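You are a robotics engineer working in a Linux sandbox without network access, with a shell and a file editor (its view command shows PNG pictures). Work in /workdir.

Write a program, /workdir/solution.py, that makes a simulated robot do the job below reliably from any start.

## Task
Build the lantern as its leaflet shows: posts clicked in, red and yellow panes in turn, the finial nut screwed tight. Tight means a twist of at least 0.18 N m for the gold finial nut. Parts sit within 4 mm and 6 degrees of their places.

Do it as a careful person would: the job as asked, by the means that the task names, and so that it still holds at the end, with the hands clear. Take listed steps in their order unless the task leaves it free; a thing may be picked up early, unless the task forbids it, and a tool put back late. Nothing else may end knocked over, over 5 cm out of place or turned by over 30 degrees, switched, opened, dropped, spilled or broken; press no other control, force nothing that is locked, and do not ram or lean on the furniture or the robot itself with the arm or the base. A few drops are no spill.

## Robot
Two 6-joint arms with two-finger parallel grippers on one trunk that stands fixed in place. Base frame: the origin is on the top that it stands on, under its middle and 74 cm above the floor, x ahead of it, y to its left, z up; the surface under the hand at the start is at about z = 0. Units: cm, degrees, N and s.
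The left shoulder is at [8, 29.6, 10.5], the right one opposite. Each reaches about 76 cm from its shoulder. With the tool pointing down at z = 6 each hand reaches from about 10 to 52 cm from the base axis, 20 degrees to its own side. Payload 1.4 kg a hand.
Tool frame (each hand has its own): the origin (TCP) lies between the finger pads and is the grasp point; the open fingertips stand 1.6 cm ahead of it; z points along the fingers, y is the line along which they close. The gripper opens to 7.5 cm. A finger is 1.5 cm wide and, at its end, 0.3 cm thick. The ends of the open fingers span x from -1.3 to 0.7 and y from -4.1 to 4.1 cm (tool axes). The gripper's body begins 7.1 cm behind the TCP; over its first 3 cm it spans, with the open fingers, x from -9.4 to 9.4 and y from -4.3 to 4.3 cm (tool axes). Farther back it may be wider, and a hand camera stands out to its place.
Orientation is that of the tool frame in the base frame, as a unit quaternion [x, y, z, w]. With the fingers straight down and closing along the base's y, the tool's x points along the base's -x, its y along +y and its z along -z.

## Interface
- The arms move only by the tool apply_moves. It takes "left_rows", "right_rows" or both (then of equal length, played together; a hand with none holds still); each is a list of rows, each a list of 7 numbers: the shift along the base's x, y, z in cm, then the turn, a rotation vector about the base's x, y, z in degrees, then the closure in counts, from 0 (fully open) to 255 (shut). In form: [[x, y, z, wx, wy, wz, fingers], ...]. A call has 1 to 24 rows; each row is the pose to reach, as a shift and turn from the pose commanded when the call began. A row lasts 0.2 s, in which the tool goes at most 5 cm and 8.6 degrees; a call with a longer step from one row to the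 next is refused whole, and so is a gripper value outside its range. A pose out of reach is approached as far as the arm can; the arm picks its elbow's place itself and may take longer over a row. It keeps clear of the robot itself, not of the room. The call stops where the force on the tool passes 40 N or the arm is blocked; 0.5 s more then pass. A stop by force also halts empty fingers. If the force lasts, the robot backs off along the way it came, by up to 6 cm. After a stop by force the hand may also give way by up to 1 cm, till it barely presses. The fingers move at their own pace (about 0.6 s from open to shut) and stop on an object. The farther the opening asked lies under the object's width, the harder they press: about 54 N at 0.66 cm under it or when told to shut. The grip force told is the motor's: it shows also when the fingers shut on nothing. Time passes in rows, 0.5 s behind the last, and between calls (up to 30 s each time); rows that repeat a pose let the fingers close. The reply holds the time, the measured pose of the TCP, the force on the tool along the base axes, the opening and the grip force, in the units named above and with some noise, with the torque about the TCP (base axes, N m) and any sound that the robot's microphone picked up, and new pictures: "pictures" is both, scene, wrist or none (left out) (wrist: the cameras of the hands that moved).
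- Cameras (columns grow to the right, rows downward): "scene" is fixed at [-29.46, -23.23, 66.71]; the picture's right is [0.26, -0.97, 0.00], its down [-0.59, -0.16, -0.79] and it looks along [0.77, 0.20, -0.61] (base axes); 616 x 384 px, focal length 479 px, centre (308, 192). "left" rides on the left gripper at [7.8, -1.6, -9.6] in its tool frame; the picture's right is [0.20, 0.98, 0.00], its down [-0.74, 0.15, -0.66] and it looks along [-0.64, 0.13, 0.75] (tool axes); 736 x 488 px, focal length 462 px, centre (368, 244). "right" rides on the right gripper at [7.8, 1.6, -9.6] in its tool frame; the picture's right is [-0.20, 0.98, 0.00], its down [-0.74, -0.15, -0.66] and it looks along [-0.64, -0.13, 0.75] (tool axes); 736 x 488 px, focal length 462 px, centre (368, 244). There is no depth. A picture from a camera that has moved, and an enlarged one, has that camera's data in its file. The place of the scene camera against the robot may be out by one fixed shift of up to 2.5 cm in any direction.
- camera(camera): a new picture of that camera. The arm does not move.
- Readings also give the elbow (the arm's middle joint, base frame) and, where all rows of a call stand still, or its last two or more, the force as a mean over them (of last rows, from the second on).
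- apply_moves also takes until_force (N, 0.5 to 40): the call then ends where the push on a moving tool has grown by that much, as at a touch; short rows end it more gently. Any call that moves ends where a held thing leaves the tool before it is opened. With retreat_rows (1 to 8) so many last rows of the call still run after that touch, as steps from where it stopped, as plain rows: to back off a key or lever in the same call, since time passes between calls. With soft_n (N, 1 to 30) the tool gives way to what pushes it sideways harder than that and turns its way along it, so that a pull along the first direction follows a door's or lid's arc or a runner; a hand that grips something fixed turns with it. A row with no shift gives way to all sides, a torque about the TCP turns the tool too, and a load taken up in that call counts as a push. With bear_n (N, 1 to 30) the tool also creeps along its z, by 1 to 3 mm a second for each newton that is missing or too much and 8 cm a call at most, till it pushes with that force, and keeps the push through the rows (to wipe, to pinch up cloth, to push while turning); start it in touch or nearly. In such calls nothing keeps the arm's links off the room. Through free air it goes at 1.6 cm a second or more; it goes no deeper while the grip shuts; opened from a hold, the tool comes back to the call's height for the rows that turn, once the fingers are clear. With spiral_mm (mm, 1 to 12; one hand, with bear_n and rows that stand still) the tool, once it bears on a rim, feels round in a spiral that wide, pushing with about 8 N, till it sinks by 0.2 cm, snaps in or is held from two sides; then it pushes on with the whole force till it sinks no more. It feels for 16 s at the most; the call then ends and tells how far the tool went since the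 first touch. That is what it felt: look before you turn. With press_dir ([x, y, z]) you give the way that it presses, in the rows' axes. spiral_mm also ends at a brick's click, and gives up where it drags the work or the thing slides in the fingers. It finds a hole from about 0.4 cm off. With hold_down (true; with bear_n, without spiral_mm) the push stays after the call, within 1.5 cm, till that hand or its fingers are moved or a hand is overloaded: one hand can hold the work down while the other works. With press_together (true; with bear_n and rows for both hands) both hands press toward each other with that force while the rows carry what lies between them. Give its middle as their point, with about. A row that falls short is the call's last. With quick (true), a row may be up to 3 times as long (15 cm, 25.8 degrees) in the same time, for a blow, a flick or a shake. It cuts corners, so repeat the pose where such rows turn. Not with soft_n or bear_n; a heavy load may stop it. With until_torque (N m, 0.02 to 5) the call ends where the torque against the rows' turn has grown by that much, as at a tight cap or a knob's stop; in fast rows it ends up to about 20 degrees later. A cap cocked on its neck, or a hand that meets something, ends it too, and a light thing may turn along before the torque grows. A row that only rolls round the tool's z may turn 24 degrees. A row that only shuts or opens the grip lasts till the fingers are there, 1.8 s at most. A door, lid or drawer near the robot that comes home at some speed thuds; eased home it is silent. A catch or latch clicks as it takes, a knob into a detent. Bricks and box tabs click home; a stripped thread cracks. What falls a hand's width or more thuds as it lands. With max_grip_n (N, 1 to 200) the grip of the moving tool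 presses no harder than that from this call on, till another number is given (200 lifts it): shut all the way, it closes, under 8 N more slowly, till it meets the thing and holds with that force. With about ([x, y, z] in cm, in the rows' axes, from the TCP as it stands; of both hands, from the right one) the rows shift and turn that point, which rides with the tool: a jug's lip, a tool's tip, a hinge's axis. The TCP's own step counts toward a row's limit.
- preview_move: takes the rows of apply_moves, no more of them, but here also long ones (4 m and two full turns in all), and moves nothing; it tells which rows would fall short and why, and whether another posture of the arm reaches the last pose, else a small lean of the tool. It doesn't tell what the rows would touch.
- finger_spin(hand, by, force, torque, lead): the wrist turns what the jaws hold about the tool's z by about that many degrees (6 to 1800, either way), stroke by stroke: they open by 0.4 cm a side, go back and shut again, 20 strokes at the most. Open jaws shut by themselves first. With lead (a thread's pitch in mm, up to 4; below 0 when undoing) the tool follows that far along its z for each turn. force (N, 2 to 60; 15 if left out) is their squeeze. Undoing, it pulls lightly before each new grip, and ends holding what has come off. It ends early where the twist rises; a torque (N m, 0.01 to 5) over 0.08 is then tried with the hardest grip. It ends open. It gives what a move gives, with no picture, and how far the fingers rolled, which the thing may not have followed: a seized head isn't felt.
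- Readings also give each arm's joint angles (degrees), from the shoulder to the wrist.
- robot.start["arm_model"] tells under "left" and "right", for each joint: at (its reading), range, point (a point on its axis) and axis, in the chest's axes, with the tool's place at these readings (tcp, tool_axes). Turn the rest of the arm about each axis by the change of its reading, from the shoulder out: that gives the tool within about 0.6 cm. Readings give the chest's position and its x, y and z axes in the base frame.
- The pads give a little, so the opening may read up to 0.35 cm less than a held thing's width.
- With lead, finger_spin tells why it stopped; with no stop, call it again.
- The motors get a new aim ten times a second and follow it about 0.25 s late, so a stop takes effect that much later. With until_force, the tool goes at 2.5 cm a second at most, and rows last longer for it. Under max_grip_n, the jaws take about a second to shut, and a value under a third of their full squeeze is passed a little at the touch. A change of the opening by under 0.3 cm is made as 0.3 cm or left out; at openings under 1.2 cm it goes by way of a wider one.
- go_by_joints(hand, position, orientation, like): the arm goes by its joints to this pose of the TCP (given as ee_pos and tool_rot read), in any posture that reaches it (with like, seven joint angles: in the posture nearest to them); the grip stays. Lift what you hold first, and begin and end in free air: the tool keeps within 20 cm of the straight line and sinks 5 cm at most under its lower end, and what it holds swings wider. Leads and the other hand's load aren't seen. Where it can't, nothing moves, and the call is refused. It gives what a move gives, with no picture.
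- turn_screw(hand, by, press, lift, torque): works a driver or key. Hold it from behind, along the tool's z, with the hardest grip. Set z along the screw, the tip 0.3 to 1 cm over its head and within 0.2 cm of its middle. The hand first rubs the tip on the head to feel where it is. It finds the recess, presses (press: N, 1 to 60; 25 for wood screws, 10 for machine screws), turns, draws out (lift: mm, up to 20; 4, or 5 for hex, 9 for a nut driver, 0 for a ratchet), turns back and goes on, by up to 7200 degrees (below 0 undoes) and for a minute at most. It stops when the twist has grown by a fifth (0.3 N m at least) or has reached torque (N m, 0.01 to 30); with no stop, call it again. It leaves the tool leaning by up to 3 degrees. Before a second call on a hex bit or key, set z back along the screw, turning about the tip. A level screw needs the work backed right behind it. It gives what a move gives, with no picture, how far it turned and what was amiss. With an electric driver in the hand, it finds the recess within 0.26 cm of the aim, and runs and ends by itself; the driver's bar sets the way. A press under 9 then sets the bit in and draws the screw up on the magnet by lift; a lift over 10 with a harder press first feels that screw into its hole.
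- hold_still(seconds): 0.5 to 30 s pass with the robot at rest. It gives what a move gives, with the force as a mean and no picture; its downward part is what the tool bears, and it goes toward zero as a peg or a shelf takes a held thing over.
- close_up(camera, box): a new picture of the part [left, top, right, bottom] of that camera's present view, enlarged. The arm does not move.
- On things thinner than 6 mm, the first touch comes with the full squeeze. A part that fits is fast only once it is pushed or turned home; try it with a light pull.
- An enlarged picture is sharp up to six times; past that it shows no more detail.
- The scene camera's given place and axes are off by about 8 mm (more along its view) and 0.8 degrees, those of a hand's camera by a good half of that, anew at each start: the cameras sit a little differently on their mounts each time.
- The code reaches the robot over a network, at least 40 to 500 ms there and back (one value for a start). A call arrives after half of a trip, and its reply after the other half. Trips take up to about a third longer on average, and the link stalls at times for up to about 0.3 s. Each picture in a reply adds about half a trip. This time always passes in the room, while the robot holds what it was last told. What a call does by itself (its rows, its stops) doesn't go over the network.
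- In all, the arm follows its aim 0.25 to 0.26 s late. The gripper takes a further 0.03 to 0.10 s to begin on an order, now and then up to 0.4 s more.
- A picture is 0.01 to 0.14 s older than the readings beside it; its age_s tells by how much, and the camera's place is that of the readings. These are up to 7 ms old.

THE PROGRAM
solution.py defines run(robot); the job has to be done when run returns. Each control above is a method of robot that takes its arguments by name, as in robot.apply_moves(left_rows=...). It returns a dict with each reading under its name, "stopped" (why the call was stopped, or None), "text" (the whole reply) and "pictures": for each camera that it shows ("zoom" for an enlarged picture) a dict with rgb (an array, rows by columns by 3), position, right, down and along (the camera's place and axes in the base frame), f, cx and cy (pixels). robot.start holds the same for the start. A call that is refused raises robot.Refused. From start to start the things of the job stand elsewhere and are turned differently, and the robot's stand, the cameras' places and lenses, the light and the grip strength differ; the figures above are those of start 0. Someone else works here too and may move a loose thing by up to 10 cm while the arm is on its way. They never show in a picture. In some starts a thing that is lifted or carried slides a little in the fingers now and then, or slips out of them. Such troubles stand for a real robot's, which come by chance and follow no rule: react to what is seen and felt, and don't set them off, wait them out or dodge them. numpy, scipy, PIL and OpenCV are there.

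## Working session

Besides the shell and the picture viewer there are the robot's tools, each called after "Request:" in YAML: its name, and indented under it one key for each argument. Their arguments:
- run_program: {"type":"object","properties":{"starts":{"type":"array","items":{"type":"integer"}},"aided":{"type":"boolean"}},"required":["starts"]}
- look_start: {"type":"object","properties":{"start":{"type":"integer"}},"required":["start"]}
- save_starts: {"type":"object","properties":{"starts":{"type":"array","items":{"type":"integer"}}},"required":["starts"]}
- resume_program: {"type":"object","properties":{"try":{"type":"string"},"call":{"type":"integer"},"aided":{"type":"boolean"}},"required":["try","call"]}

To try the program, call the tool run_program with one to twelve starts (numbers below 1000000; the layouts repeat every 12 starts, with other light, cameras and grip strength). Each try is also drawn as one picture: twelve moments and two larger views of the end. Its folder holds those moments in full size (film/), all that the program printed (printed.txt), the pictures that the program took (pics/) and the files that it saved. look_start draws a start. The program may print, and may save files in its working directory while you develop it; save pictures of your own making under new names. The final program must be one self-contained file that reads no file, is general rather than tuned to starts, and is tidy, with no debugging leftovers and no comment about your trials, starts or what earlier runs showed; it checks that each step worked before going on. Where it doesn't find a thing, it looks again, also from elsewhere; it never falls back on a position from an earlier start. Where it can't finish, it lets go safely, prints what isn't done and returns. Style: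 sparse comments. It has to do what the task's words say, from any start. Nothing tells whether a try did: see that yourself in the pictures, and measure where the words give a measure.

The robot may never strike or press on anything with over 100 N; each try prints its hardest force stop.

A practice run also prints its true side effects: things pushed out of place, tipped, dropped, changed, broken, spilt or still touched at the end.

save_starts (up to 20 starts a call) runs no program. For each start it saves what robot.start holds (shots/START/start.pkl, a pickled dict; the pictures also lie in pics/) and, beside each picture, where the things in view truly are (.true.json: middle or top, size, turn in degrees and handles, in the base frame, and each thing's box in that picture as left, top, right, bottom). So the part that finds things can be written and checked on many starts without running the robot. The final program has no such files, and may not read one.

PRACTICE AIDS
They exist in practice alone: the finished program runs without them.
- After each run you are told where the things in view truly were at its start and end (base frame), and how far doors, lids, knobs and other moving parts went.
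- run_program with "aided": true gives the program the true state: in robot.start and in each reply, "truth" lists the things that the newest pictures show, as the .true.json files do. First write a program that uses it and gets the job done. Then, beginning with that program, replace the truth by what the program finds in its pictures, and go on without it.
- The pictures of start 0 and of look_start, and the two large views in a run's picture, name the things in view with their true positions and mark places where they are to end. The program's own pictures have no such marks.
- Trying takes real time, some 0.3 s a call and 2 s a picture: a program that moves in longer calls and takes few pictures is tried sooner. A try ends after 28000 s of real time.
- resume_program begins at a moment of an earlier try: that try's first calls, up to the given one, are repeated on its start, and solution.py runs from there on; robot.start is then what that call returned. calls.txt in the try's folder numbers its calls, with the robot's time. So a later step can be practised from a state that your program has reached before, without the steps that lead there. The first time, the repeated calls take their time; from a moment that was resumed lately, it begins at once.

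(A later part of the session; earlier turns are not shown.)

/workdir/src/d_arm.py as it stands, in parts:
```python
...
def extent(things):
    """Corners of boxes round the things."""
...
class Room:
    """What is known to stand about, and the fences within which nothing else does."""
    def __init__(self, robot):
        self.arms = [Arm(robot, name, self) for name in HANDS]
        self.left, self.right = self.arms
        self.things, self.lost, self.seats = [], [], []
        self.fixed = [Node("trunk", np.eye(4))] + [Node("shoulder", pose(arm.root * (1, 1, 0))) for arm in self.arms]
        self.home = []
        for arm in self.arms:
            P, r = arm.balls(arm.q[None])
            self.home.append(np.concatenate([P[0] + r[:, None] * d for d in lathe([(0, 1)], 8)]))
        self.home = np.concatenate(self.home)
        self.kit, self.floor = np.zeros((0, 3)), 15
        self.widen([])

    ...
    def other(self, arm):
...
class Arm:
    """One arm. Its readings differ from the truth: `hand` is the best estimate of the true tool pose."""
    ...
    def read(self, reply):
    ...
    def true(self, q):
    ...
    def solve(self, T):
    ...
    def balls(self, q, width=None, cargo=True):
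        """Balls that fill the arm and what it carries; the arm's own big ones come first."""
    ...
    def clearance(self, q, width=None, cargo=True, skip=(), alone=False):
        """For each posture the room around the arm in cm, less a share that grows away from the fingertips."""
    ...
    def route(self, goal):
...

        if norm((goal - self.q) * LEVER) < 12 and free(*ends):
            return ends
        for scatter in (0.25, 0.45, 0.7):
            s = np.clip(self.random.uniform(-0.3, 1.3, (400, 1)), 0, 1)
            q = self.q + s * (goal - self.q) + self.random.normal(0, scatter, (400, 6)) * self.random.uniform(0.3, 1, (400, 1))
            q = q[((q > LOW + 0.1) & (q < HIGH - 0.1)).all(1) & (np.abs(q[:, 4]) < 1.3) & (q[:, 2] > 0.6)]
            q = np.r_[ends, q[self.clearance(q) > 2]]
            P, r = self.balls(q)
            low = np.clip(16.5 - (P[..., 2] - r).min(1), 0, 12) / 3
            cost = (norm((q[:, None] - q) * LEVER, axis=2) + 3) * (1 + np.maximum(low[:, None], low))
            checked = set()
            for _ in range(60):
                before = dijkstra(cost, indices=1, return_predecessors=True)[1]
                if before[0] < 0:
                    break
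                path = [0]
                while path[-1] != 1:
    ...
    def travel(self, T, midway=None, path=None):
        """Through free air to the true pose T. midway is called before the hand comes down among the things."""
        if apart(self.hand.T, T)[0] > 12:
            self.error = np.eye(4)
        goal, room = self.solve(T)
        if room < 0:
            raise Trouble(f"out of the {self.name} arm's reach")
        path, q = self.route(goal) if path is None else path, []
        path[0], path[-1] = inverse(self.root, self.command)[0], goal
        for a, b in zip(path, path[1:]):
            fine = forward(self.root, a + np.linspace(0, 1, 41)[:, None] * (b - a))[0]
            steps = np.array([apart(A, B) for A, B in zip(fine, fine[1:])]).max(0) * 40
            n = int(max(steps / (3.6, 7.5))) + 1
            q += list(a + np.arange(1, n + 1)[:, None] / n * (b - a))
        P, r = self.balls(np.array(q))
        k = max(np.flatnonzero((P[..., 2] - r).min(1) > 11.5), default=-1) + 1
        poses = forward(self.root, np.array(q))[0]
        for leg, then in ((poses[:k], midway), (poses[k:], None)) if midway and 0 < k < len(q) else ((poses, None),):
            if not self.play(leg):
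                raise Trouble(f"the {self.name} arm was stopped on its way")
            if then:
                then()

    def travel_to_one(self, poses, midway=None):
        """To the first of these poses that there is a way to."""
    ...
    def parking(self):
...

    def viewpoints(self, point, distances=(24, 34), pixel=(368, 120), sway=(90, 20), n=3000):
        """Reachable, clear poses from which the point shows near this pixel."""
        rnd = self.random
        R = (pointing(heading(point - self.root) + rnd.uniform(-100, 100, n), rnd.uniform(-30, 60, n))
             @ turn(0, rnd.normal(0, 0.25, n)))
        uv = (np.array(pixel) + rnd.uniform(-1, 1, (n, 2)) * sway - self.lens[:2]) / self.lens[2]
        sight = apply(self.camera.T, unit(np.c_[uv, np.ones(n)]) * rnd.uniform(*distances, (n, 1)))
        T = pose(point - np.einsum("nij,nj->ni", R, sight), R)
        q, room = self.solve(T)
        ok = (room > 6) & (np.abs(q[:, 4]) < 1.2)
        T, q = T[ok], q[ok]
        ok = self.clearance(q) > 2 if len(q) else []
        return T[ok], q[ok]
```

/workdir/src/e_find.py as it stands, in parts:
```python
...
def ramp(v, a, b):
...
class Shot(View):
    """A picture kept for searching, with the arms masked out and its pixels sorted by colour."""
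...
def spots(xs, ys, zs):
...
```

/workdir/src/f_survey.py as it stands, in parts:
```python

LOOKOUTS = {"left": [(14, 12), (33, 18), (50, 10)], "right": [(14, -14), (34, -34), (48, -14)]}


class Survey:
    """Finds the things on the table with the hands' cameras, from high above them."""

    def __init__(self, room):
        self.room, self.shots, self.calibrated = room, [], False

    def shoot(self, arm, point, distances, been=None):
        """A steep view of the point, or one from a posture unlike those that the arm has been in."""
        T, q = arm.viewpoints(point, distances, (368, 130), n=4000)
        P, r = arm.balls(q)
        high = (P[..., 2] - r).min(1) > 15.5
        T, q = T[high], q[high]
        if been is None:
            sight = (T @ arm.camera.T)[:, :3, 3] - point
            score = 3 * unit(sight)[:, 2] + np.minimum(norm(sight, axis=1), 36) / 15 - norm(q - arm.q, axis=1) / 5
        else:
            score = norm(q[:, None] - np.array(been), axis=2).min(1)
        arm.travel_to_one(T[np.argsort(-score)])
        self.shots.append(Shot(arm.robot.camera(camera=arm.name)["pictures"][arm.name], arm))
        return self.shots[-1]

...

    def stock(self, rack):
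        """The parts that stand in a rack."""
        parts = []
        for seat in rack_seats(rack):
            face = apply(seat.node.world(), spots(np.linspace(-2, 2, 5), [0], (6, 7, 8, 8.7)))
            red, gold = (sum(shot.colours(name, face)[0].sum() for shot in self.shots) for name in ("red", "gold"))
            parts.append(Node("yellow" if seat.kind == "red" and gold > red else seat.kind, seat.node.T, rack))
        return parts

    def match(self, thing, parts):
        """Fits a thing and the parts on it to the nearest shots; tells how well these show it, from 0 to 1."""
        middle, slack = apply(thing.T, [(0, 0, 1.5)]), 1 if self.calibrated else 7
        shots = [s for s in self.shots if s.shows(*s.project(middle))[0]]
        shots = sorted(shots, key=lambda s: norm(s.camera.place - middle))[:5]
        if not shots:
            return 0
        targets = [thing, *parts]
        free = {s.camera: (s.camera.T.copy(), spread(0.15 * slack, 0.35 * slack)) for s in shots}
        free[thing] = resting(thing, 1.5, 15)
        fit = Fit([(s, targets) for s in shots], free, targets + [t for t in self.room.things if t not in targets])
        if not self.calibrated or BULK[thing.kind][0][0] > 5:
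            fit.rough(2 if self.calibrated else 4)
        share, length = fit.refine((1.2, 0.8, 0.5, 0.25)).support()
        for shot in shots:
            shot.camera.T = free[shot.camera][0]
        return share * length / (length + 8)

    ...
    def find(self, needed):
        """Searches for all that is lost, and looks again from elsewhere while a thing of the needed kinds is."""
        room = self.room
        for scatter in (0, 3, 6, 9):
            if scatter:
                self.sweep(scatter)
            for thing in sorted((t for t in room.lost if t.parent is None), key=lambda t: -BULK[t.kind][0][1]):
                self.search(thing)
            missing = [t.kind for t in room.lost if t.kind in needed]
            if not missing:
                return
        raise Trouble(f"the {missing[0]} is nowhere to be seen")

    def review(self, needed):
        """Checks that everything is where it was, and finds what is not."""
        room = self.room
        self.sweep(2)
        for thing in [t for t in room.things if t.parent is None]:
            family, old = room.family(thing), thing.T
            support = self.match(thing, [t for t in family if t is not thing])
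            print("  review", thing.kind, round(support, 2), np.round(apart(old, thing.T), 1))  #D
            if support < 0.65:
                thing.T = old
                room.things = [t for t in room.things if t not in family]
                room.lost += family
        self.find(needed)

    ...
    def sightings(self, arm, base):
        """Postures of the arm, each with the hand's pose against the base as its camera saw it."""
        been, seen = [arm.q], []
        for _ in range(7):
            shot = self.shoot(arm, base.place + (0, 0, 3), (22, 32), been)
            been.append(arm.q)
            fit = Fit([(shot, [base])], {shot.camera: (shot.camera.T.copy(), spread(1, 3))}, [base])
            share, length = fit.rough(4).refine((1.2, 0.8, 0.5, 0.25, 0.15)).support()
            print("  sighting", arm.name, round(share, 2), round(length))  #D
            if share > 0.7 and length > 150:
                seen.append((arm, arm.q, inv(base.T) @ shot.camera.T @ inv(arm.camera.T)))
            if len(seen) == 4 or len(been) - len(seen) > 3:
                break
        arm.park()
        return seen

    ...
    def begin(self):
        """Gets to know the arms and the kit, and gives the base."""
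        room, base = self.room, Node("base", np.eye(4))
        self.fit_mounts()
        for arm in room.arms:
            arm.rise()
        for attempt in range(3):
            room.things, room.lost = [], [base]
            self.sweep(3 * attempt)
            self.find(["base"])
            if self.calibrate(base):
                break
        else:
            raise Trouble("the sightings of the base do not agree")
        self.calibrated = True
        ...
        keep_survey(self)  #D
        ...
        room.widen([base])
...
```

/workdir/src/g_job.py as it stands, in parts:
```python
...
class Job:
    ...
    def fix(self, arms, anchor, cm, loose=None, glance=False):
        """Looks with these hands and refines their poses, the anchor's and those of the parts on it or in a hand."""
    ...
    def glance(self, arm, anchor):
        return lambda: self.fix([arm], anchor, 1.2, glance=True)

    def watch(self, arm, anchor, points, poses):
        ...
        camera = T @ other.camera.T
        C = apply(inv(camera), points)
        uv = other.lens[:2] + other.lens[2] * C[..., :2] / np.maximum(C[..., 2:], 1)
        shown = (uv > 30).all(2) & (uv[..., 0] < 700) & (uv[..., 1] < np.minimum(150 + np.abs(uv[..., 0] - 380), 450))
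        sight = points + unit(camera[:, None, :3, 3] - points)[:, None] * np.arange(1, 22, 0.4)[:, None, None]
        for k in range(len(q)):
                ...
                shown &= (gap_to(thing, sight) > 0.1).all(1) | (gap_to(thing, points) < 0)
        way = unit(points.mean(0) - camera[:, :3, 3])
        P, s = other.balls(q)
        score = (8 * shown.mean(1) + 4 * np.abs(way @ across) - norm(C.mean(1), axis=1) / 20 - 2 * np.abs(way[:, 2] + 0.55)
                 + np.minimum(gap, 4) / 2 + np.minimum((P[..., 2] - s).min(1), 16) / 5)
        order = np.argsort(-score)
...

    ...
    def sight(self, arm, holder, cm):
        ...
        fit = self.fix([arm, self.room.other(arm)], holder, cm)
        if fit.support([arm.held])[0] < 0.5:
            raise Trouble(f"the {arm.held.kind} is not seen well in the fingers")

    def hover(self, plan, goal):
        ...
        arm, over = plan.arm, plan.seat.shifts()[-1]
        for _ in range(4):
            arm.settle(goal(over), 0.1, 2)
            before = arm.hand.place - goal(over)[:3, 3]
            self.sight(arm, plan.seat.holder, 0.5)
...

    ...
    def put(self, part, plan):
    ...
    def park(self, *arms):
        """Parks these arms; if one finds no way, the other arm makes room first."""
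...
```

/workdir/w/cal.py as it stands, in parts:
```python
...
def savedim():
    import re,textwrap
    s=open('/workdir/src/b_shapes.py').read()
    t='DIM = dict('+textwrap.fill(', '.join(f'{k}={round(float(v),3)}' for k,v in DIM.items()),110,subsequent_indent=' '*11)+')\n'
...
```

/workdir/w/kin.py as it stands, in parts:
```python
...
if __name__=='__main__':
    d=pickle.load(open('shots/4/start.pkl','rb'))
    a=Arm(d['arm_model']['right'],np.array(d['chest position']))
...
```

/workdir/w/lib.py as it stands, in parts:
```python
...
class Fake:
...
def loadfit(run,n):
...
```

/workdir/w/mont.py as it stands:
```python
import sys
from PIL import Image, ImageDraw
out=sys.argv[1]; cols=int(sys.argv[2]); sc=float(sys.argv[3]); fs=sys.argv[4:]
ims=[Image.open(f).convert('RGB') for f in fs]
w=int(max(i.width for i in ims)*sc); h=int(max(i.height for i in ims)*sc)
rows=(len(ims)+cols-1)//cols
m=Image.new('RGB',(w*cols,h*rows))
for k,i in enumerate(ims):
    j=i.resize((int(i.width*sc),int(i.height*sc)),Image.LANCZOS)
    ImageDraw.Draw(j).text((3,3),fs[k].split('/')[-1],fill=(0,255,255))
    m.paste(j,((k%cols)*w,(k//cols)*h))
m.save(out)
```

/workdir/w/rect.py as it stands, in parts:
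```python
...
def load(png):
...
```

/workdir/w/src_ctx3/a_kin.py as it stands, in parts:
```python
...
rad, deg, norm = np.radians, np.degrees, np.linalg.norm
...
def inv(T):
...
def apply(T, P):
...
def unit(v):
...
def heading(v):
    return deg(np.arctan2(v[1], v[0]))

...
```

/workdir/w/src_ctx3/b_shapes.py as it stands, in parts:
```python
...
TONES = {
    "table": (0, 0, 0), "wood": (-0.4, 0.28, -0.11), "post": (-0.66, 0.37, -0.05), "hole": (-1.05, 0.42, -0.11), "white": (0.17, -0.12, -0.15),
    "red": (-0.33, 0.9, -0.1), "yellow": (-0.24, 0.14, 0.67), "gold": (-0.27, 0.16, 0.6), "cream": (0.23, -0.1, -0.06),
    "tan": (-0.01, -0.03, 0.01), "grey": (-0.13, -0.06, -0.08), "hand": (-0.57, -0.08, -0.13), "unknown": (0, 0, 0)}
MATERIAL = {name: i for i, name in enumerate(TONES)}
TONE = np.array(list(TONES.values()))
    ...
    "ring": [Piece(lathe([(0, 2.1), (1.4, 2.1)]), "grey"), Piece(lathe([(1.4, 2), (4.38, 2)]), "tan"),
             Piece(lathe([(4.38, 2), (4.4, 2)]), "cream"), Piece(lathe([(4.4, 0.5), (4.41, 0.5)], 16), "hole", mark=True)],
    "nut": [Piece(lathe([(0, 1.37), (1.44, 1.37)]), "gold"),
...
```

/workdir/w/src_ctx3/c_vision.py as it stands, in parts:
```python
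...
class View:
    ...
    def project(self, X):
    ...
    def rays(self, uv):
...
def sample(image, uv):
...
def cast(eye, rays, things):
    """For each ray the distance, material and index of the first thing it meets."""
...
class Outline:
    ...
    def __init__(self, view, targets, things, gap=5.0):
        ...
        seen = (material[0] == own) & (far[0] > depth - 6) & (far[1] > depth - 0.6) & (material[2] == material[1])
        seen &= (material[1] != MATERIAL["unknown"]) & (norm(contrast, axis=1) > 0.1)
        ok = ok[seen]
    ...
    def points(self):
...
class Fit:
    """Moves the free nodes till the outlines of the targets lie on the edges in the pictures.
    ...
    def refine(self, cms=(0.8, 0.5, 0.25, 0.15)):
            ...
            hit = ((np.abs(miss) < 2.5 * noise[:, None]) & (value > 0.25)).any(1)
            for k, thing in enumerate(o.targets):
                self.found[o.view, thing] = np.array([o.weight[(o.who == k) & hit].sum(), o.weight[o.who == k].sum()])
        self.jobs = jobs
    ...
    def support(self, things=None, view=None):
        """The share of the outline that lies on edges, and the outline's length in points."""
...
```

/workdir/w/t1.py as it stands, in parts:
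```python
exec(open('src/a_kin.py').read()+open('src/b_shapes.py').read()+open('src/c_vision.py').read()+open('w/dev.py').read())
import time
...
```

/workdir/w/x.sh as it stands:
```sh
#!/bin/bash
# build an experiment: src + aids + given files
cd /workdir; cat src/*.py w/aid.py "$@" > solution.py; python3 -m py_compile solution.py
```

Request:
run_program:
  starts: [16]
  aided: true

```text
start 16: the program ran to its end; ended at 428 s after 208 calls; force stops 0; side effects: lamp light is still touched; picture: runs/016_start16/film.png
truly, at the start (base frame, cm): lantern base middle [23.4, -10.6, 7.2], turned 94.0 degrees; red lantern pane middle [29.9, -33.0, 5.1], turned -89.0 degrees; yellow lantern pane middle [30.0, -41.6, 5.1], turned -89.0 degrees; red lantern pane middle [37.5, -41.5, 5.1], turned -89.0 degrees; yellow lantern pane middle [37.4, -32.9, 5.1], turned -89.0 degrees; red lantern pane middle [44.9, -32.8, 5.1], turned -89.0 degrees; yellow lantern pane middle [45.0, -41.4, 5.1], turned -89.0 degrees; ring light middle [49.8, 14.5, 2.2], turned -154.0 degrees; lantern roof middle [47.8, -15.4, 1.9], turned -100.0 degrees; lantern post middle [26.4, 20.6, 5.3], turned -91.0 degrees; lantern post middle [26.3, 13.6, 5.3], turned -91.0 degrees; lantern post middle [33.4, 20.4, 5.3], turned -91.0 degrees; lantern post middle [33.3, 13.4, 5.3], turned -91.0 degrees; lantern post middle [40.4, 20.3, 5.3], turned -91.0 degrees; lantern post middle [40.3, 13.3, 5.3], turned -91.0 degrees; gold finial nut middle [44.3, 2.8, 1.3], turned 176.0 degrees
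truly, at the end (base frame, cm): lantern base middle [29.3, -3.6, 7.2], turned 95.0 degrees; red lantern pane middle [29.9, -33.0, 5.1], turned -89.0 degrees; yellow lantern pane middle [30.0, -41.6, 5.1], turned -89.0 degrees; red lantern pane middle [37.5, -41.5, 5.1], turned -89.0 degrees; yellow lantern pane middle [37.4, -32.9, 5.1], turned -89.0 degrees; red lantern pane middle [44.9, -32.8, 5.1], turned -89.0 degrees; yellow lantern pane middle [45.0, -41.4, 5.1], turned -89.0 degrees; ring light middle [29.1, -4.2, 18.0], turned -172.0 degrees; lantern roof middle [47.8, -15.4, 1.9], turned -100.0 degrees; lantern post middle [26.4, 20.6, 5.3], turned -91.0 degrees; lantern post middle [26.3, 13.6, 5.3], turned -91.0 degrees; lantern post middle [33.4, 20.4, 5.3], turned -91.0 degrees; lantern post middle [33.3, 13.4, 5.3], turned -91.0 degrees; lantern post middle [40.4, 20.3, 5.3], turned -91.0 degrees; lantern post middle [40.3, 13.3, 5.3], turned -91.0 degrees; gold finial nut middle [44.3, 2.8, 1.3], turned 176.0 degrees
can pane rack 0.07 [56.  36.5] [0.05 0.01]
  scan pane rack 0.06 [ 62. -18.] [ 0.03 -0.01]
  scan pane rack 0.06 [53. 40.] [0.06 0.04]
  scan nut 0.7 [ 49.5 -46.5] [0.34 0.32 0.32]
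  scan nut 0.39 [ 47.  -44.5] [0.29 0.28 0.28]
  scan nut 0.25 [ 39.5 -10.5] [0.3  0.27 0.23]
  scan nut 0.21 [ 50.  -49.5] [0.27 0.24 0.2 ]
  watch 186 [(1.0, 3.8, array([ 0.25, -0.88, -0.4 ]), 0.81)]
  [172] fix base: 1.00:15/0.40:158 all 0.46:174 | 0.98:267/0.41:68 all 0.87:336 palm(3.5,0.5) palm(0.9,0.4) ring(0.2,0.1) base(0.4,0.1)
Setback: the ring is not seen well in the fingers
  sweep no place for the right hand to look from
  review base 0.93 [0.1 0.1]
  review post rack 0.91 [0.2 0.1]
  review roof 0.91 [0.1 0.3]
  scan pane rack 0.09 [ 37.5 -38. ] [-0.   -0.03]
  scan pane rack 0.08 [32.5 36. ] [0.3  0.29]
  scan pane rack 0.07 [32.5 41. ] [0.32 0.3 ]
  scan pane rack 0.07 [37.5 34.5] [0.27 0.23]
  scan pane rack 0.07 [ 65.  -23.5] [0.13 0.09]
  scan nut 0.76 [45.5  2. ] [0.84 0.84 0.83]
  watch 190 [(1.0, 3.5, array([ 0.32, -0.85, -0.42]), 0.83)]
  [190] fix base: 0.86:13/0.41:157 all 0.45:171 | 1.00:299/0.43:65 all 0.89:365 palm(2.8,0.1) palm(1.2,0.2) ring(0.2,0.1) base(0.4,0.1)
Setback: the ring is not seen well in the fingers
  sweep no place for the right hand to look from
  review base 0.8 [0.2 0.4]
  review post rack 0.8 [0.2 0.1]
  review roof 0 [0. 0.]
  review nut 0.83 [0.2 0. ]
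  scan pane rack 0.22 [ 37.5 -38.5] [0.9  0.63]
  scan roof 0.09 [ 47.  -44.5] [0.04]
  scan roof 0.07 [ 47.  -47.5] [0.03]
  scan roof 0.03 [ 48.  -50.5] [0.02]
  scan roof 0.03 [ 47.  -41.5] [0.01]
  scan roof 0.03 [ 66. -22.] [0.08]
  watch 200 [(1.0, 3.4, array([ 0.55, -0.72, -0.43]), 0.9)]
  [208] fix base: 1.00:13/0.47:155 all 0.52:168 | 0.97:267/0.41:57 all 0.87:324 palm(3.3,0.6) palm(2.1,0.4) ring(0.1,0.2) base(0.4,0.1)
Setback: the ring is not seen well in the fingers
Traceback (most recent call last):
  File "solution.py", line 1774, in run
    try: job.build()
         ~~~~~~~~~^^
  File "solution.py", line 1646, in build
    self.fill(seat)
    ~~~~~~~~~^^^^^^
  File "solution.py", line 1628, in fill
    self.put(part, self.plan)
    ~~~~~~~~^^^^^^^^^^^^^^^^^
  File "solution.py", line 1580, in put
    self.sight(arm, seat.holder, 1.2)
    ~~~~~~~~~~^^^^^^^^^^^^^^^^^^^^^^^
  File "solution.py", line 1504, in sight
    raise Trouble(f"the {arm.held.kind} is not seen well in the fingers")
<run_path>.Trouble: the ring is not seen well in the fingers
cpu 33 calls 208 pics 78
```

```bash
cd /workdir; head -60 runs/016_start16/printed.txt | cut -c1-200; ls runs/016_start16/*.jpg | head -20; python3 w/mont.py w/a.png 2 0.8 runs/016_start16/f0172_* $(ls runs/016_start16/*.jpg | head -2)
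```

```text
mount left [  0.85 207.9 ]
mount right [  0.71 205.44]
  sweep no place for the right hand to look from
  sweep no place for the right hand to look from
  scan base 0.55 [24.  -9.5] [0.95]
  sighting left 0.96 353
  sighting left 0.15 332
  sighting left 0.04 375
  sighting left 0.09 385
  sighting right 0.12 301
  sighting right 0.06 451
  sighting right 0.31 381
  sweep no place for the left hand to look from
  sweep no place for the right hand to look from
  scan base 0.17 [29.5 -6.5] [0]
  scan base 0.15 [30.5 -3. ] [0]
  scan base 0.15 [ 29.  -13.5] [0.02]
  scan base 0.15 [42.  17.5] [0.1]
  scan base 0.14 [ 33.  -12.5] [0.06]
  sweep no place for the left hand to look from
  sweep no place for the right hand to look from
  scan base 0.15 [41.5 17. ] [0.07]
  scan base 0.15 [ 66.5 -25.5] [0.08]
  scan base 0.14 [45.5 17.5] [0.06]
  scan base 0.13 [ 67.  -22.5] [0.04]
  scan base 0.13 [ 64.  -23.5] [0.12]
  sweep no place for the left hand to look from
  sweep no place for the right hand to look from
  scan base 0.31 [29.5 -2.5] [0]
  scan base 0.3 [32.5 -1.5] [0.83]
  sighting left 0.96 350
  sighting left 0.97 377
  sighting left 0.99 410
  sighting left 0.96 341
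  sighting right 0.89 418
  sighting right 0.99 392
  sighting right 0.87 392
  sighting right 0.98 390
calib 0.6 [-1.04 -0.8 ]
  scan pane rack 0.31 [ 37.5 -38. ] [0.91]
  scan post rack 0.5 [34.  16.5] [0.9]
  scan roof 0.74 [ 48. -16.] [0.93]
  scan ring 0.81 [50.5 14. ] [0.57]
  scan ring 0.55 [ 50. -57.] [0.09]
  scan ring 0.55 [ 1.5 -6. ] [0.09]
  scan ring 0.55 [  2. -16.] [0.11]
  scan ring 0.53 [-7.  3.] [0.09]
  scan nut 0.84 [45.5  2. ] [0.9  0.9  0.43]
CHECKPOINT 83 t=177
RING  [29.8 -4.   2.6] 2.6 right lean 45.0 45.0
  [86] glance ring: 0.00:0 all 0.00:0 palm(0.0,0.0) ring(0.0,0.0)
  [88] fix ring: 0.79:145 all 0.79:145 palm(3.6,0.3) ring(0.1,0.0)
  [91] fix ring: 0.65:133 all 0.65:133 palm(1.2,0.1) ring(0.4,0.0)
  [95] closed right lag [-1.5 -0.4 -2.5] F [ 4.8  4.1 -0.4] tq [0.01 0.02 0.01] w 4.02 []
  watch 187 [(1.0, 3.2, array([ 0.73, -0.58, -0.36]), 0.92)]
  [100] fix base: 1.00:16/0.53:147 all 0.58:163 | 0.98:104/0.15:40 all 0.74:145 palm(3.8,0.2) palm(6.6,0.1) ring(1.2,0.3) base(0.1,0.0)
Setback: the ring is not seen well in the fingers
  sweep no place for the right hand to look from
  review base 0.96 [0.3 0.3]
  review pane rack 0 [0. 0.]
runs/016_start16/f0086_0_glance_ring.jpg
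runs/016_start16/f0088_0_fix_ring.jpg
runs/016_start16/f0091_0_fix_ring.jpg
runs/016_start16/f0100_0_fix_base.jpg
runs/016_start16/f0100_1_fix_base.jpg
runs/016_start16/f0118_0_fix_base.jpg
runs/016_start16/f0118_1_fix_base.jpg
runs/016_start16/f0136_0_fix_base.jpg
runs/016_start16/f0136_1_fix_base.jpg
runs/016_start16/f0154_0_fix_base.jpg
runs/016_start16/f0154_1_fix_base.jpg
runs/016_start16/f0172_0_fix_base.jpg
runs/016_start16/f0172_1_fix_base.jpg
runs/016_start16/f0190_0_fix_base.jpg
runs/016_start16/f0190_1_fix_base.jpg
runs/016_start16/f0208_0_fix_base.jpg
runs/016_start16/f0208_1_fix_base.jpg
```

View /workdir/w/a.png

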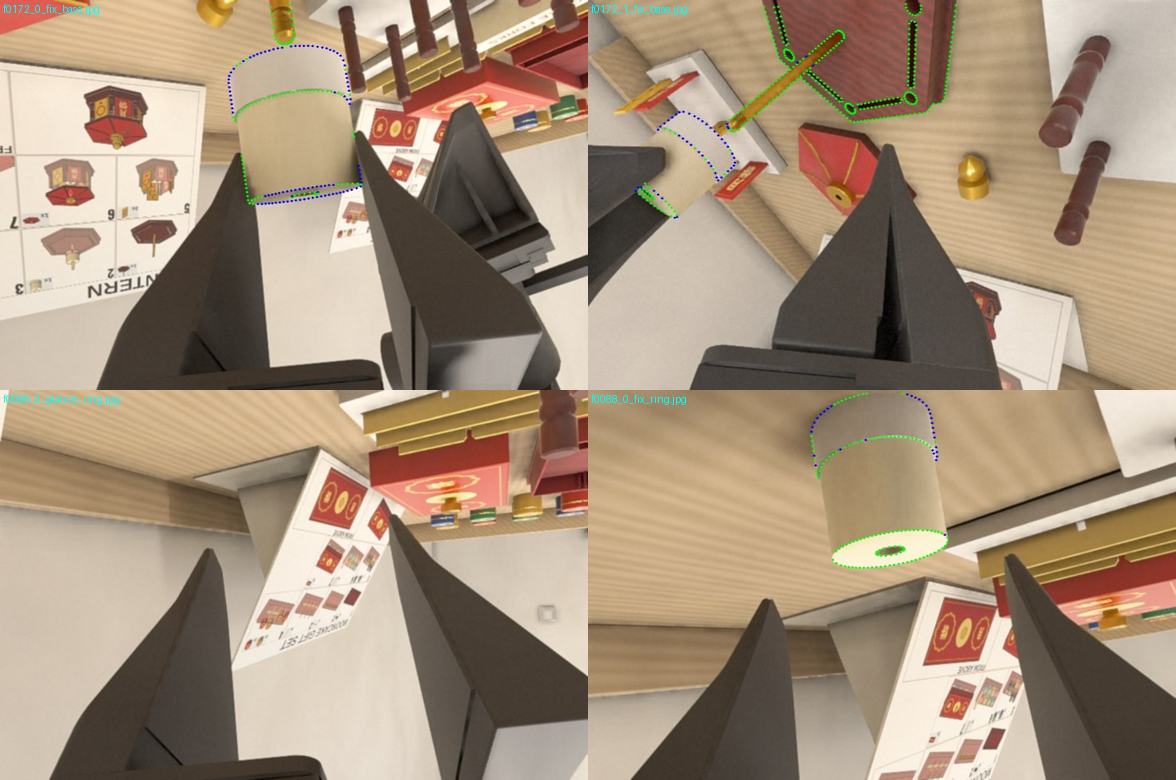

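```bash
cd /workdir && cat > w/t18.py <<'E'
exec(open('w/lib.py').read())
import sys,collections
S=collections.defaultdict(list);names=list(TONES)
TONE0=TONE.copy()
for run in sys.argv[1:]:
  for k in sorted(glob.glob(run+'/k*.pkl')):
    try: fit,truth=loadfit(run,int(k[-8:-4]))
    except Exception as e: continue
    fit.refine((1.2,.8,.5,.25,.15))
    if fit.support()[0]<.4: continue
    for o,*_ in fit.jobs:
        uv=o.view.project(o.points())[0];d=max(2.5,o.view.f/250)
        _,m,_=cast(o.view.camera.place,o.view.rays(np.r_[uv-d*o.normal,uv+d*o.normal]),fit.things);m=m.reshape(2,-1)
        st=sample(o.view.tone,uv-d*o.normal)-sample(o.view.tone,uv+d*o.normal)
        for a,b in set(zip(*m)):
            i=(m[0]==a)&(m[1]==b)
            if i.sum()>8 and a!=b: S[names[a],names[b]].append(np.median(st[i],0))
for k,v in sorted(S.items()):
    if len(v)>=4: print(k,len(v),'model',(TONE[MATERIAL[k[0]]]-TONE[MATERIAL[k[1]]]).round(2),'seen',np.median(v,0),'sd',np.std(v,0))
E
python3 w/t18.py runs/012_start7 runs/014_start4 runs/016_start16 runs/011_start7
```

```text
('cream', 'red') 7 model [ 0.56 -1.    0.04] seen [ 0.26 -0.16 -0.06] sd [0.18 0.28 0.03]
('cream', 'table') 41 model [ 0.23 -0.1  -0.06] seen [ 0.09 -0.05 -0.02] sd [0.16 0.05 0.05]
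('cream', 'tan') 86 model [ 0.24 -0.07 -0.07] seen [ 0.14 -0.04 -0.03] sd [0.13 0.07 0.03]
('cream', 'wood') 44 model [ 0.63 -0.38  0.05] seen [ 0.45 -0.21  0.01] sd [0.24 0.13 0.02]
('gold', 'cream') 34 model [-0.5   0.26  0.66] seen [-0.33  0.23  0.6 ] sd [0.06 0.05 0.09]
('gold', 'post') 13 model [ 0.39 -0.21  0.65] seen [ 0.3  -0.13  0.49] sd [0.05 0.05 0.04]
('gold', 'red') 28 model [ 0.06 -0.74  0.7 ] seen [-0.02 -0.42  0.55] sd [0.13 0.19 0.15]
('gold', 'table') 73 model [-0.27  0.16  0.6 ] seen [-0.34  0.23  0.59] sd [0.12 0.07 0.08]
('gold', 'white') 27 model [-0.44  0.28  0.75] seen [-0.47  0.34  0.72] sd [0.09 0.07 0.03]
('gold', 'wood') 9 model [ 0.13 -0.12  0.71] seen [-0.27  0.19  0.63] sd [0.11 0.09 0.03]
('grey', 'table') 24 model [-0.13 -0.06 -0.08] seen [ 0.06 -0.07 -0.08] sd [0.08 0.05 0.04]
('grey', 'wood') 51 model [ 0.27 -0.34  0.03] seen [ 0.37 -0.33 -0.04] sd [0.13 0.12 0.03]
('hole', 'cream') 86 model [-1.28  0.52 -0.05] seen [-0.35  0.15  0.24] sd [0.16 0.06 0.13]
('hole', 'gold') 4 model [-0.78  0.26 -0.71] seen [-1.05  0.76 -0.46] sd [0.03 0.04 0.05]
('hole', 'wood') 100 model [-0.65  0.14  0.  ] seen [-0.65  0.25 -0.01] sd [0.22 0.08 0.03]
('post', 'hand') 15 model [-0.09  0.45  0.08] seen [-0.06  0.14  0.01] sd [0.07 0.04 0.01]
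('post', 'hole') 17 model [ 0.39 -0.05  0.06] seen [0.27 0.06 0.06] sd [0.21 0.1  0.04]
('post', 'red') 74 model [-0.33 -0.53  0.05] seen [-0.29 -0.31  0.04] sd [0.17 0.14 0.07]
('post', 'table') 91 model [-0.66  0.37 -0.05] seen [-0.49  0.25 -0.01] sd [0.23 0.14 0.02]
('post', 'tan') 17 model [-0.65  0.4  -0.06] seen [-0.06  0.03 -0.  ] sd [0.3  0.18 0.05]
('post', 'white') 70 model [-0.83  0.49  0.1 ] seen [-0.63  0.42  0.08] sd [0.16 0.12 0.03]
('post', 'wood') 79 model [-0.26  0.09  0.06] seen [-0.16  0.14  0.05] sd [0.11 0.09 0.03]
('post', 'yellow') 22 model [-0.42  0.23 -0.72] seen [-0.2   0.13 -0.43] sd [0.12 0.09 0.19]
('red', 'post') 24 model [ 0.33  0.53 -0.05] seen [ 0.41  0.45 -0.01] sd [0.11 0.2  0.07]
('red', 'table') 34 model [-0.33  0.9  -0.1 ] seen [-0.3   0.79 -0.02] sd [0.3  0.34 0.05]
('red', 'tan') 5 model [-0.32  0.93 -0.11] seen [ 0.42  0.33 -0.23] sd [0.03 0.03 0.02]
('red', 'white') 30 model [-0.5   1.02  0.05] seen [-0.5   1.02  0.08] sd [0.25 0.44 0.08]
('red', 'wood') 18 model [0.07 0.62 0.01] seen [0.23 0.46 0.  ] sd [0.12 0.13 0.06]
('red', 'yellow') 5 model [-0.09  0.76 -0.77] seen [-0.01  0.01 -0.04] sd [0.07 0.29 0.23]
('tan', 'grey') 78 model [0.12 0.03 0.09] seen [0.01 0.03 0.08] sd [0.05 0.01 0.02]
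('tan', 'hand') 7 model [0.56 0.05 0.14] seen [0.26 0.03 0.03] sd [0.04 0.01 0.01]
('tan', 'wood') 58 model [ 0.39 -0.31  0.12] seen [ 0.45 -0.27  0.05] sd [0.21 0.13 0.03]
('white', 'table') 22 model [ 0.17 -0.12 -0.15] seen [ 0.28 -0.12 -0.13] sd [0.06 0.01 0.01]
('wood', 'table') 100 model [-0.4   0.28 -0.11] seen [-0.33  0.26 -0.08] sd [0.1  0.06 0.03]
('yellow', 'post') 14 model [ 0.42 -0.23  0.72] seen [ 0.65 -0.36  0.44] sd [0.1  0.05 0.1 ]
('yellow', 'red') 7 model [ 0.09 -0.76  0.77] seen [-0.02 -0.2   0.29] sd [0.15 0.2  0.19]
('yellow', 'table') 21 model [-0.24  0.14  0.67] seen [-0.2   0.12  0.59] sd [0.16 0.05 0.08]
('yellow', 'white') 8 model [-0.41  0.26  0.82] seen [-0.25  0.21  0.58] sd [0.1  0.03 0.08]
('yellow', 'wood') 7 model [ 0.16 -0.14  0.78] seen [ 0.48 -0.12  0.61] sd [0.17 0.07 0.19]
```

```bash
cd /workdir && cat > w/ed.py <<'E'
def sub(f,a,b):
    f='/workdir/'+f;s=open(f).read();assert s.count(a)==1,(f,s.count(a),a);open(f,'w').write(s.replace(a,b))
def between(f,a,b,new):
    f='/workdir/'+f;s=open(f).read();i=s.index(a);j=s.index(b,i+1) if b else len(s);open(f,'w').write(s[:i]+new+s[j:])
E
python3 - <<'E'
exec(open('/workdir/w/ed.py').read())
sub('src/b_shapes.py','"cream": (0.23, -0.1, -0.06),','"cream": (0.2, -0.09, -0.05),')
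sub('src/b_shapes.py','"tan": (-0.01, -0.03, 0.01), "grey": (-0.13, -0.06, -0.08)','"tan": (0.03, -0.04, -0.005), "grey": (0.03, -0.075, -0.09)')
sub('src/b_shapes.py','(4.41, 0.5)], 16), "hole"','(4.41, 0.5)], 16), "gold"')
sub('src/c_vision.py','axis=1) > 0.1)','axis=1) > 0.08)')
sub('src/c_vision.py','''            for k, thing in enumerate(o.targets):
                self.found[o.view, thing] = np.array([o.weight[(o.who == k) & hit].sum(), o.weight[o.who == k].sum()])''','''            weight = o.weight * np.minimum(norm(o.contrast, axis=1) / 0.3, 1)
            for k, thing in enumerate(o.targets):
                self.found[o.view, thing] = np.array([weight[(o.who == k) & hit].sum(), weight[o.who == k].sum()])''')
sub('src/a_kin.py','return deg(np.arctan2(v[1], v[0]))','return deg(np.arctan2(v[..., 1], v[..., 0]))')
sub('src/d_arm.py','''    def viewpoints(self''','''    def sees(self, T, points):
        """For each pose of the hand, which points are in its picture and not behind its shut fingers."""
        C = apply(inv(T @ self.camera.T), points)
        u, v = np.moveaxis(self.lens[:2] + self.lens[2] * C[..., :2] / np.maximum(C[..., 2:], 1), -1, 0)
        return (C[..., 2] > 3) & (u > 30) & (u < 700) & (v > 30) & (v < np.minimum(150 + np.abs(u - 380), 450))

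    def lowest(self, q):
        P, r = self.balls(q)
        return (P[..., 2] - r).min(1)

    def viewpoints(self''')
sub('src/d_arm.py','''            P, r = self.balls(q)
            low = np.clip(16.5 - (P[..., 2] - r).min(1), 0, 12) / 3''','''            low = np.clip(16.5 - self.lowest(q), 0, 12) / 3''')
sub('src/d_arm.py','''        P, r = self.balls(np.array(q))
        k = max(np.flatnonzero((P[..., 2] - r).min(1) > 11.5), default=-1) + 1''','''        k = max(np.flatnonzero(self.lowest(np.array(q)) > 11.5), default=-1) + 1''')
sub('src/g_job.py','''        C = apply(inv(camera), points)
        uv = other.lens[:2] + other.lens[2] * C[..., :2] / np.maximum(C[..., 2:], 1)
        shown = (uv > 30).all(2) & (uv[..., 0] < 700) & (uv[..., 1] < np.minimum(150 + np.abs(uv[..., 0] - 380), 450))
''','''        shown = other.sees(T, points)
''')
sub('src/g_job.py','''        way = unit(points.mean(0) - camera[:, :3, 3])
        P, s = other.balls(q)
        score = (8 * shown.mean(1) + 4 * np.abs(way @ across) - norm(C.mean(1), axis=1) / 20 - 2 * np.abs(way[:, 2] + 0.55)
                 + np.minimum(gap, 4) / 2 + np.minimum((P[..., 2] - s).min(1), 16) / 5)''','''        distance = norm(points.mean(0) - camera[:, :3, 3], axis=1)
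        way = unit(points.mean(0) - camera[:, :3, 3])
        score = (8 * shown.mean(1) + 4 * np.abs(way @ across) - distance / 20 - 2 * np.abs(way[:, 2] + 0.55)
                 + np.minimum(gap, 4) / 2 + np.minimum(other.lowest(q), 16) / 5)''')
sub('src/g_job.py','''        return lambda: self.fix([arm], anchor, 1.2, glance=True)''','''        """A check on the way that the anchor is still there."""
        return lambda: arm.sees(arm.hand.T, extent([anchor])).any() and self.fix([arm], anchor, 1.2, glance=True)''')
sub('src/g_job.py','if fit.support([arm.held])[0] < 0.5:','if fit.support([arm.held])[0] < 0.4:')
between('src/f_survey.py','LOOKOUTS =','class Survey','''WORKTOP = spots(np.arange(2, 64, 4), np.arange(-46, 27, 4), 2)


''')
between('src/f_survey.py','    def shoot(','    def stock(','''    def lookouts(self, arm, point, distances, sway, n):
        T, q = arm.viewpoints(point, distances, (368, 130), sway, n)
        high = arm.lowest(q) > 15.5
        return T[high], q[high]

    def shoot(self, arm, T, score):
        arm.travel_to_one(T[np.argsort(-score)])
        self.shots.append(Shot(arm.robot.camera(camera=arm.name)["pictures"][arm.name], arm))
        return self.shots[-1]

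    def sweep(self):
        """New shots that cover the whole worktop, each time from other places."""
        self.shots, need = [], np.ones(len(WORKTOP))
        for arm in self.room.arms:
            def covered(T):
                sight = (T @ arm.camera.T)[..., None, :3, 3] - WORKTOP
                return arm.sees(T, WORKTOP) * ramp(norm(sight, axis=-1), 75, 35) * ramp(unit(sight)[..., 2], 0.25, 0.7)

            T, _ = self.lookouts(arm, WORKTOP[arm.random.integers(len(WORKTOP), size=9000)], (24, 55), (200, 90), 9000)
            side = ramp((WORKTOP[:, 1] + 8) * np.sign(arm.root[1]), -30, 5) + 0.2
            for _ in range(4 if len(T) else 0):
                self.shoot(arm, T, covered(T) @ (need * side))
                need *= 1 - 0.8 * covered(arm.hand.T)
            arm.park()
        print("  sweep", len(T), np.percentile(need, (50, 80, 95)).round(2))  #D

''')
sub('src/f_survey.py','''        for scatter in (0, 3, 6, 9):
            if scatter:
                self.sweep(scatter)''','''        for again in range(4):
            if again:
                self.sweep()''')
sub('src/f_survey.py','self.sweep(2)','self.sweep()')
sub('src/f_survey.py','''        for attempt in range(3):
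            room.things, room.lost = [], [base]
            self.sweep(3 * attempt)''','''        for _ in range(4):
            room.things, room.lost = [], [base]
            self.sweep()''')
between('src/f_survey.py','        been, seen = [arm.q], []','            fit = Fit([(shot','''        been, seen = [arm.q], []
        T, q = self.lookouts(arm, base.place + (0, 0, 3), (22, 34), (90, 20), 5000)
        while len(seen) < 4 and len(been) - len(seen) < 3:
            shot = self.shoot(arm, T, norm(q[:, None] - np.array(been), axis=2).min(1))
            been.append(arm.q)
''')
sub('src/f_survey.py','''            if len(seen) == 4 or len(been) - len(seen) > 3:
                break
''','')
sub('src/f_survey.py','''        if not shots:
            return 0
''','''        if not shots:
            return np.nan
''')
E
cat > w/t19.py <<'E'
exec(open('w/lib.py').read())
class Sim(Fake):
    pass
d=pickle.load(open('shots/4/start.pkl','rb'));room=Room(Fake(d));sv=Survey(room)
for a in room.arms: a.put(a.solve(a.parking())[0]);a.width=0
cov=np.zeros(len(WORKTOP))
def shoot(arm,T,score):
    global cov
    T=T[np.argmax(score)];arm.put(arm.solve(T)[0]);s=(T@arm.camera.T)[:3,3]-WORKTOP;cov+=arm.sees(T,WORKTOP)*(norm(s,axis=1)<55)*(unit(s)[:,2]>.4);print(arm.name,T[:3,3],deg(arm.q).round())
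sv.shoot=shoot
Arm.park=lambda a:a.put(a.solve(a.parking())[0])
t=time.time();sv.sweep();print(time.time()-t);print(cov.reshape(16,-1).astype(int)[::-1,::-1])
E
python3 w/t19.py
```

```text
left [18.94 15.1  19.54] [-47. -22. 105.  78. -10.  29.]
left [ 6.7   7.74 20.42] [-61. -24. 113.  75. -22. -66.]
left [31.54 12.83 22.59] [-38.   4.  78.  79.  10.  -5.]
left [23.66 26.61 18.94] [ -9. -27. 110.  79. -12.  43.]
right [ 37.06 -27.04  21.23] [  6.   7.  76.  81.   1. -11.]
right [ 38.19 -14.96  23.26] [16. -1. 86. 72.  4. 98.]
right [ 41.81 -28.42  19.53] [  3. -11. 106.  51. -15.  91.]
right [ 24.46 -11.87  18.97] [ 28. -20. 111.  69.  11.  84.]
  sweep 75 [0.2 0.6 1. ]
0.329805850982666
[[2 2 2 1 1 0 1 1 2 2 2 2 2 1 2 2 2 2 2]
 [2 2 2 2 1 1 2 2 3 3 4 3 2 1 2 2 2 2 2]
 [2 2 2 2 1 1 3 4 3 3 4 4 3 2 2 1 2 2 2]
 [2 2 2 2 1 2 3 4 4 3 4 4 3 1 1 2 2 2 1]
 [1 2 2 1 2 2 2 4 4 4 4 4 2 1 1 2 2 2 2]
 [1 1 1 0 2 2 2 4 5 4 3 2 1 0 1 1 1 1 1]
 [1 1 1 1 2 2 3 3 4 3 4 1 1 1 1 1 1 1 1]
 [1 1 1 2 2 2 2 2 2 3 2 2 2 1 0 1 1 1 1]
 [0 1 1 1 2 2 2 2 2 3 3 2 2 2 1 0 1 1 1]
 [0 0 1 1 2 2 2 1 1 3 4 3 3 2 1 1 0 1 1]
 [0 0 0 1 1 2 2 2 3 4 4 3 3 3 3 1 1 0 1]
 [1 1 0 0 1 2 2 2 2 2 3 3 3 2 2 2 2 0 0]
 [0 1 1 1 0 0 1 2 2 2 3 3 3 1 0 0 0 0 0]
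 [0 1 1 1 1 1 2 2 2 2 2 2 2 0 0 0 0 0 0]
 [0 0 1 1 1 1 1 2 2 2 1 1 1 0 0 0 0 0 0]
 [0 0 1 1 1 1 0 1 1 1 1 1 1 0 0 0 0 0 0]]
```

```bash
cd /workdir && python3 - <<'E'
exec(open('/workdir/w/ed.py').read())
between('src/f_survey.py','WORKTOP =','class Survey','''WORKTOP = np.array([p for p in spots(np.arange(2, 64, 4), np.arange(-46, 27, 4), 2) if p[0] > 16 or abs(p[1]) < 20])


''')
between('src/f_survey.py','    def lookouts(','    def shoot(','''    def lookouts(self, arm):
        """Poses and postures with the hand clear above everything."""
        q = rad(arm.random.uniform((-100, -45, 55, 45, -50, -110), (100, 30, 140, 83, 50, 110), (14000, 6)))
        T = arm.true(q)[0]
        q = q[(T[:, 2, 3] > 16.5) & (T[:, 2, 3] < 32) & (T[:, 2, 2] < -0.6) & (T[:, 0, 3] > 0)]
        q = q[(arm.lowest(q) > 15.5) & (arm.clearance(q) > 1.6)]
        return arm.true(q)[0], q

''')
sub('src/f_survey.py','''            T, _ = self.lookouts(arm, WORKTOP[arm.random.integers(len(WORKTOP), size=9000)], (24, 55), (200, 90), 9000)
''','''            T, _ = self.lookouts(arm)
''')
sub('src/f_survey.py','''        T, q = self.lookouts(arm, base.place + (0, 0, 3), (22, 34), (90, 20), 5000)
''','''        T, q = arm.viewpoints(base.place + (0, 0, 3), (22, 36), n=6000)
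        T, q = (x[arm.lowest(q) > 15.5] for x in (T, q))
''')
sub('src/d_arm.py',"np.zeros((0, 3)), 15","np.zeros((0, 3)), 14.3")
E
python3 w/t19.py
```

```text
left [30.4   3.16 26.45] [ -28.   -1.   89.   70.  -32. -109.]
left [34.78  7.76 25.22] [-58.   4.  85.  77.  32. 110.]
left [13.23  1.65 26.56] [-46. -21. 111.  61. -42. -91.]
left [32.97 17.24 26.1 ] [   1.  -12.   99.   76.  -35. -104.]
right [ 33.35 -30.35  20.54] [ 32.  -5. 109.  76. -47. -64.]
right [ 28.63 -24.67  21.75] [ -6. -23. 106.  77.  12.  77.]
right [24.64 -8.45 27.24] [ 29. -22. 101.  72.  21. 109.]
right [ 25.48 -24.44  27.91] [  9. -32.  97.  81.  -6.  75.]
  sweep 871 [0.12 0.31 0.62]
1.0011262893676758Traceback (most recent call last):
  File "/workdir/w/t19.py", line 12, in <module>
    t=time.time();sv.sweep();print(time.time()-t);print(cov.reshape(16,-1).astype(int)[::-1,::-1])
                                                        ~~~~~~~~~~~^^^^^^^
ValueError: cannot reshape array of size 268 into shape (16,newaxis)
```

```bash
cd /workdir && w/x.sh w/x5.py
```

```text
(no output)
```

Request:
run_program:
  starts: [16]
  aided: true

```text
start 16: the program ran to its end; ended at 1491 s after 850 calls; force stops 1, the hardest at 54 N; side effects: none; picture: runs/017_start16/film.png
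truly, at the start (base frame, cm): lantern base middle [23.4, -10.6, 7.2], turned 94.0 degrees; red lantern pane middle [29.9, -33.0, 5.1], turned -89.0 degrees; yellow lantern pane middle [30.0, -41.6, 5.1], turned -89.0 degrees; red lantern pane middle [37.5, -41.5, 5.1], turned -89.0 degrees; yellow lantern pane middle [37.4, -32.9, 5.1], turned -89.0 degrees; red lantern pane middle [44.9, -32.8, 5.1], turned -89.0 degrees; yellow lantern pane middle [45.0, -41.4, 5.1], turned -89.0 degrees; ring light middle [49.8, 14.5, 2.2], turned -154.0 degrees; lantern roof middle [47.8, -15.4, 1.9], turned -100.0 degrees; lantern post middle [26.4, 20.6, 5.3], turned -91.0 degrees; lantern post middle [26.3, 13.6, 5.3], turned -91.0 degrees; lantern post middle [33.4, 20.4, 5.3], turned -91.0 degrees; lantern post middle [33.3, 13.4, 5.3], turned -91.0 degrees; lantern post middle [40.4, 20.3, 5.3], turned -91.0 degrees; lantern post middle [40.3, 13.3, 5.3], turned -91.0 degrees; gold finial nut middle [44.3, 2.8, 1.3], turned 176.0 degrees
truly, at the end (base frame, cm): lantern base middle [22.9, -11.6, 7.2], turned 92.0 degrees; lantern roof middle [23.0, -11.7, 11.6], turned -87.0 degrees; gold finial nut middle [22.9, -11.6, 15.3], turned -23.0 degrees; post holder middle [33.4, 16.9, 1.0], turned -91.0 degrees; fork carton middle [31.0, 29.4, 2.8], turned -90.0 degrees; short gold divider middle [31.0, 33.4, 1.8], turned 0.0 degrees; short gold divider middle [46.0, 29.9, 1.8], turned 0.0 degrees; divider holder middle [38.5, 32.7, 0.7], turned -90.0 degrees; short gold divider middle [46.0, 33.4, 1.8], turned 0.0 degrees; long gold divider middle [38.5, 36.9, 1.8], turned 0.0 degrees; pane holder middle [37.5, -37.2, 1.0], turned -89.0 degrees
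72] turn 3 z 14.05 a 1 right lag [-0.7 -0.1  1. ] F [0.8 2.3 8.3] tq [-0.37  0.07  0.03] w 2.65 []
  PEEK 3 [('base', [22.9, -11.5, 7.2], 92.0, 0), ('roof', [22.9, -11.7, 11.7], -87.0, 0), (' nut', [22.9, -11.5, 15.9], -141.0, 0)]
  [778] turn 4 z 14.12 a 1 right lag [ 0.3 -0.5  1.7] F [-1.9 -2.3  6.4] tq [-0.01 -0.2   0.13] w 2.54 []
  [783] turn 5 z 14.11 a 1 right lag [-0.6  0.3  1.6] F [-0.3 -1.4  4. ] tq [-0.3   0.24  0.07] w 2.65 []
  [788] turn 6 z 14.06 a 1 right lag [-1.   0.2  1.1] F [-0.9 -2.1  3.6] tq [-0.18  0.05  0.09] w 2.65 []
  PEEK 6 [('base', [22.9, -11.6, 7.2], 92.0, 0), ('roof', [22.9, -11.7, 11.7], -87.0, 0), (' nut', [22.9, -11.6, 15.8], -140.0, 0)]
  [794] turn 7 z 14.04 a 0 right lag [-0.8  0.2  0.9] F [ 0.6 -2.3  3.8] tq [-0.07  0.24  0.13] w 2.54 []
  [799] turn 8 z 14.12 a 1 right lag [-0.1 -0.1  1.7] F [2.2 2.5 9.2] tq [-0.33  0.16  0.09] w 2.65 []
  [804] turn 9 z 14.05 a 0 right lag [-0.4  0.3  1. ] F [ 0.  -2.9  3.1] tq [0.1  0.02 0.09] w 2.65 []
  PEEK 9 [('base', [22.9, -11.6, 7.2], 92.0, 0), ('roof', [23.0, -11.7, 11.7], -87.0, 0), (' nut', [22.9, -11.6, 15.7], -141.0, 0)]
  [810] turn 10 z 14.09 a 0 right lag [-0.3  0.2  1.4] F [-0.3 -3.9  2.3] tq [ 0.22 -0.13  0.08] w 2.5 []
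  [815] turn 11 z 14.08 a 0 right lag [ 0.2 -0.2  1.3] F [-1.2 -1.8  5.1] tq [-0.02 -0.03  0.07] w 2.65 []
  [820] turn 12 z 14.09 a 1 right lag [-0.2 -0.3  1.4] F [-1.8 -1.6  4.3] tq [-0.22  0.01  0.07] w 2.65 []
  PEEK 12 [('base', [22.9, -11.6, 7.2], 92.0, 0), ('roof', [23.0, -11.7, 11.7], -87.0, 0), (' nut', [22.9, -11.6, 15.6], -142.0, 0)]
  [826] turn 13 z 14.01 a 1 right lag [-0.3  0.1  0.6] F [1.7 1.2 6.7] tq [-0.2   0.15  0.07] w 2.5 []
  [831] turn 14 z 14.01 a 1 right lag [-0.9  0.2  0.6] F [-0.6 -1.2  3.8] tq [-0.25  0.1   0.1 ] w 2.65 []
  [836] turn 15 z 14.07 a 0 right lag [-0.2 -0.1  1.2] F [1.2 2.2 6.6] tq [-0.23  0.1   0.09] w 2.65 []
  PEEK 15 [('base', [22.9, -11.6, 7.2], 92.0, 0), ('roof', [23.0, -11.7, 11.7], -87.0, 0), (' nut', [22.9, -11.6, 15.4], -141.0, 0)]
  [842] turn 16 z 14.09 a 1 right lag [ 0.7 -0.3  1.4] F [-0.6 -2.   3.8] tq [-0.29  0.07  0.07] w 2.5 []
  [847] turn 17 z 14.12 a 2 right lag [0. 0. 0.] F [0.8 0.7 1.9] tq [ 0.05 -0.06 -0.01] w 2.65 ['stopped in row 18 (right hand): the torque grew by the amount asked; the commanded pose is now the measured one']
  PEEK 17 [('base', [22.9, -11.6, 7.2], 92.0, 0), ('roof', [23.0, -11.7, 11.6], -87.0, 0), (' nut', [22.9, -11.6, 15.3], -23.0, 0)]
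cpu 69 calls 850 pics 215
```

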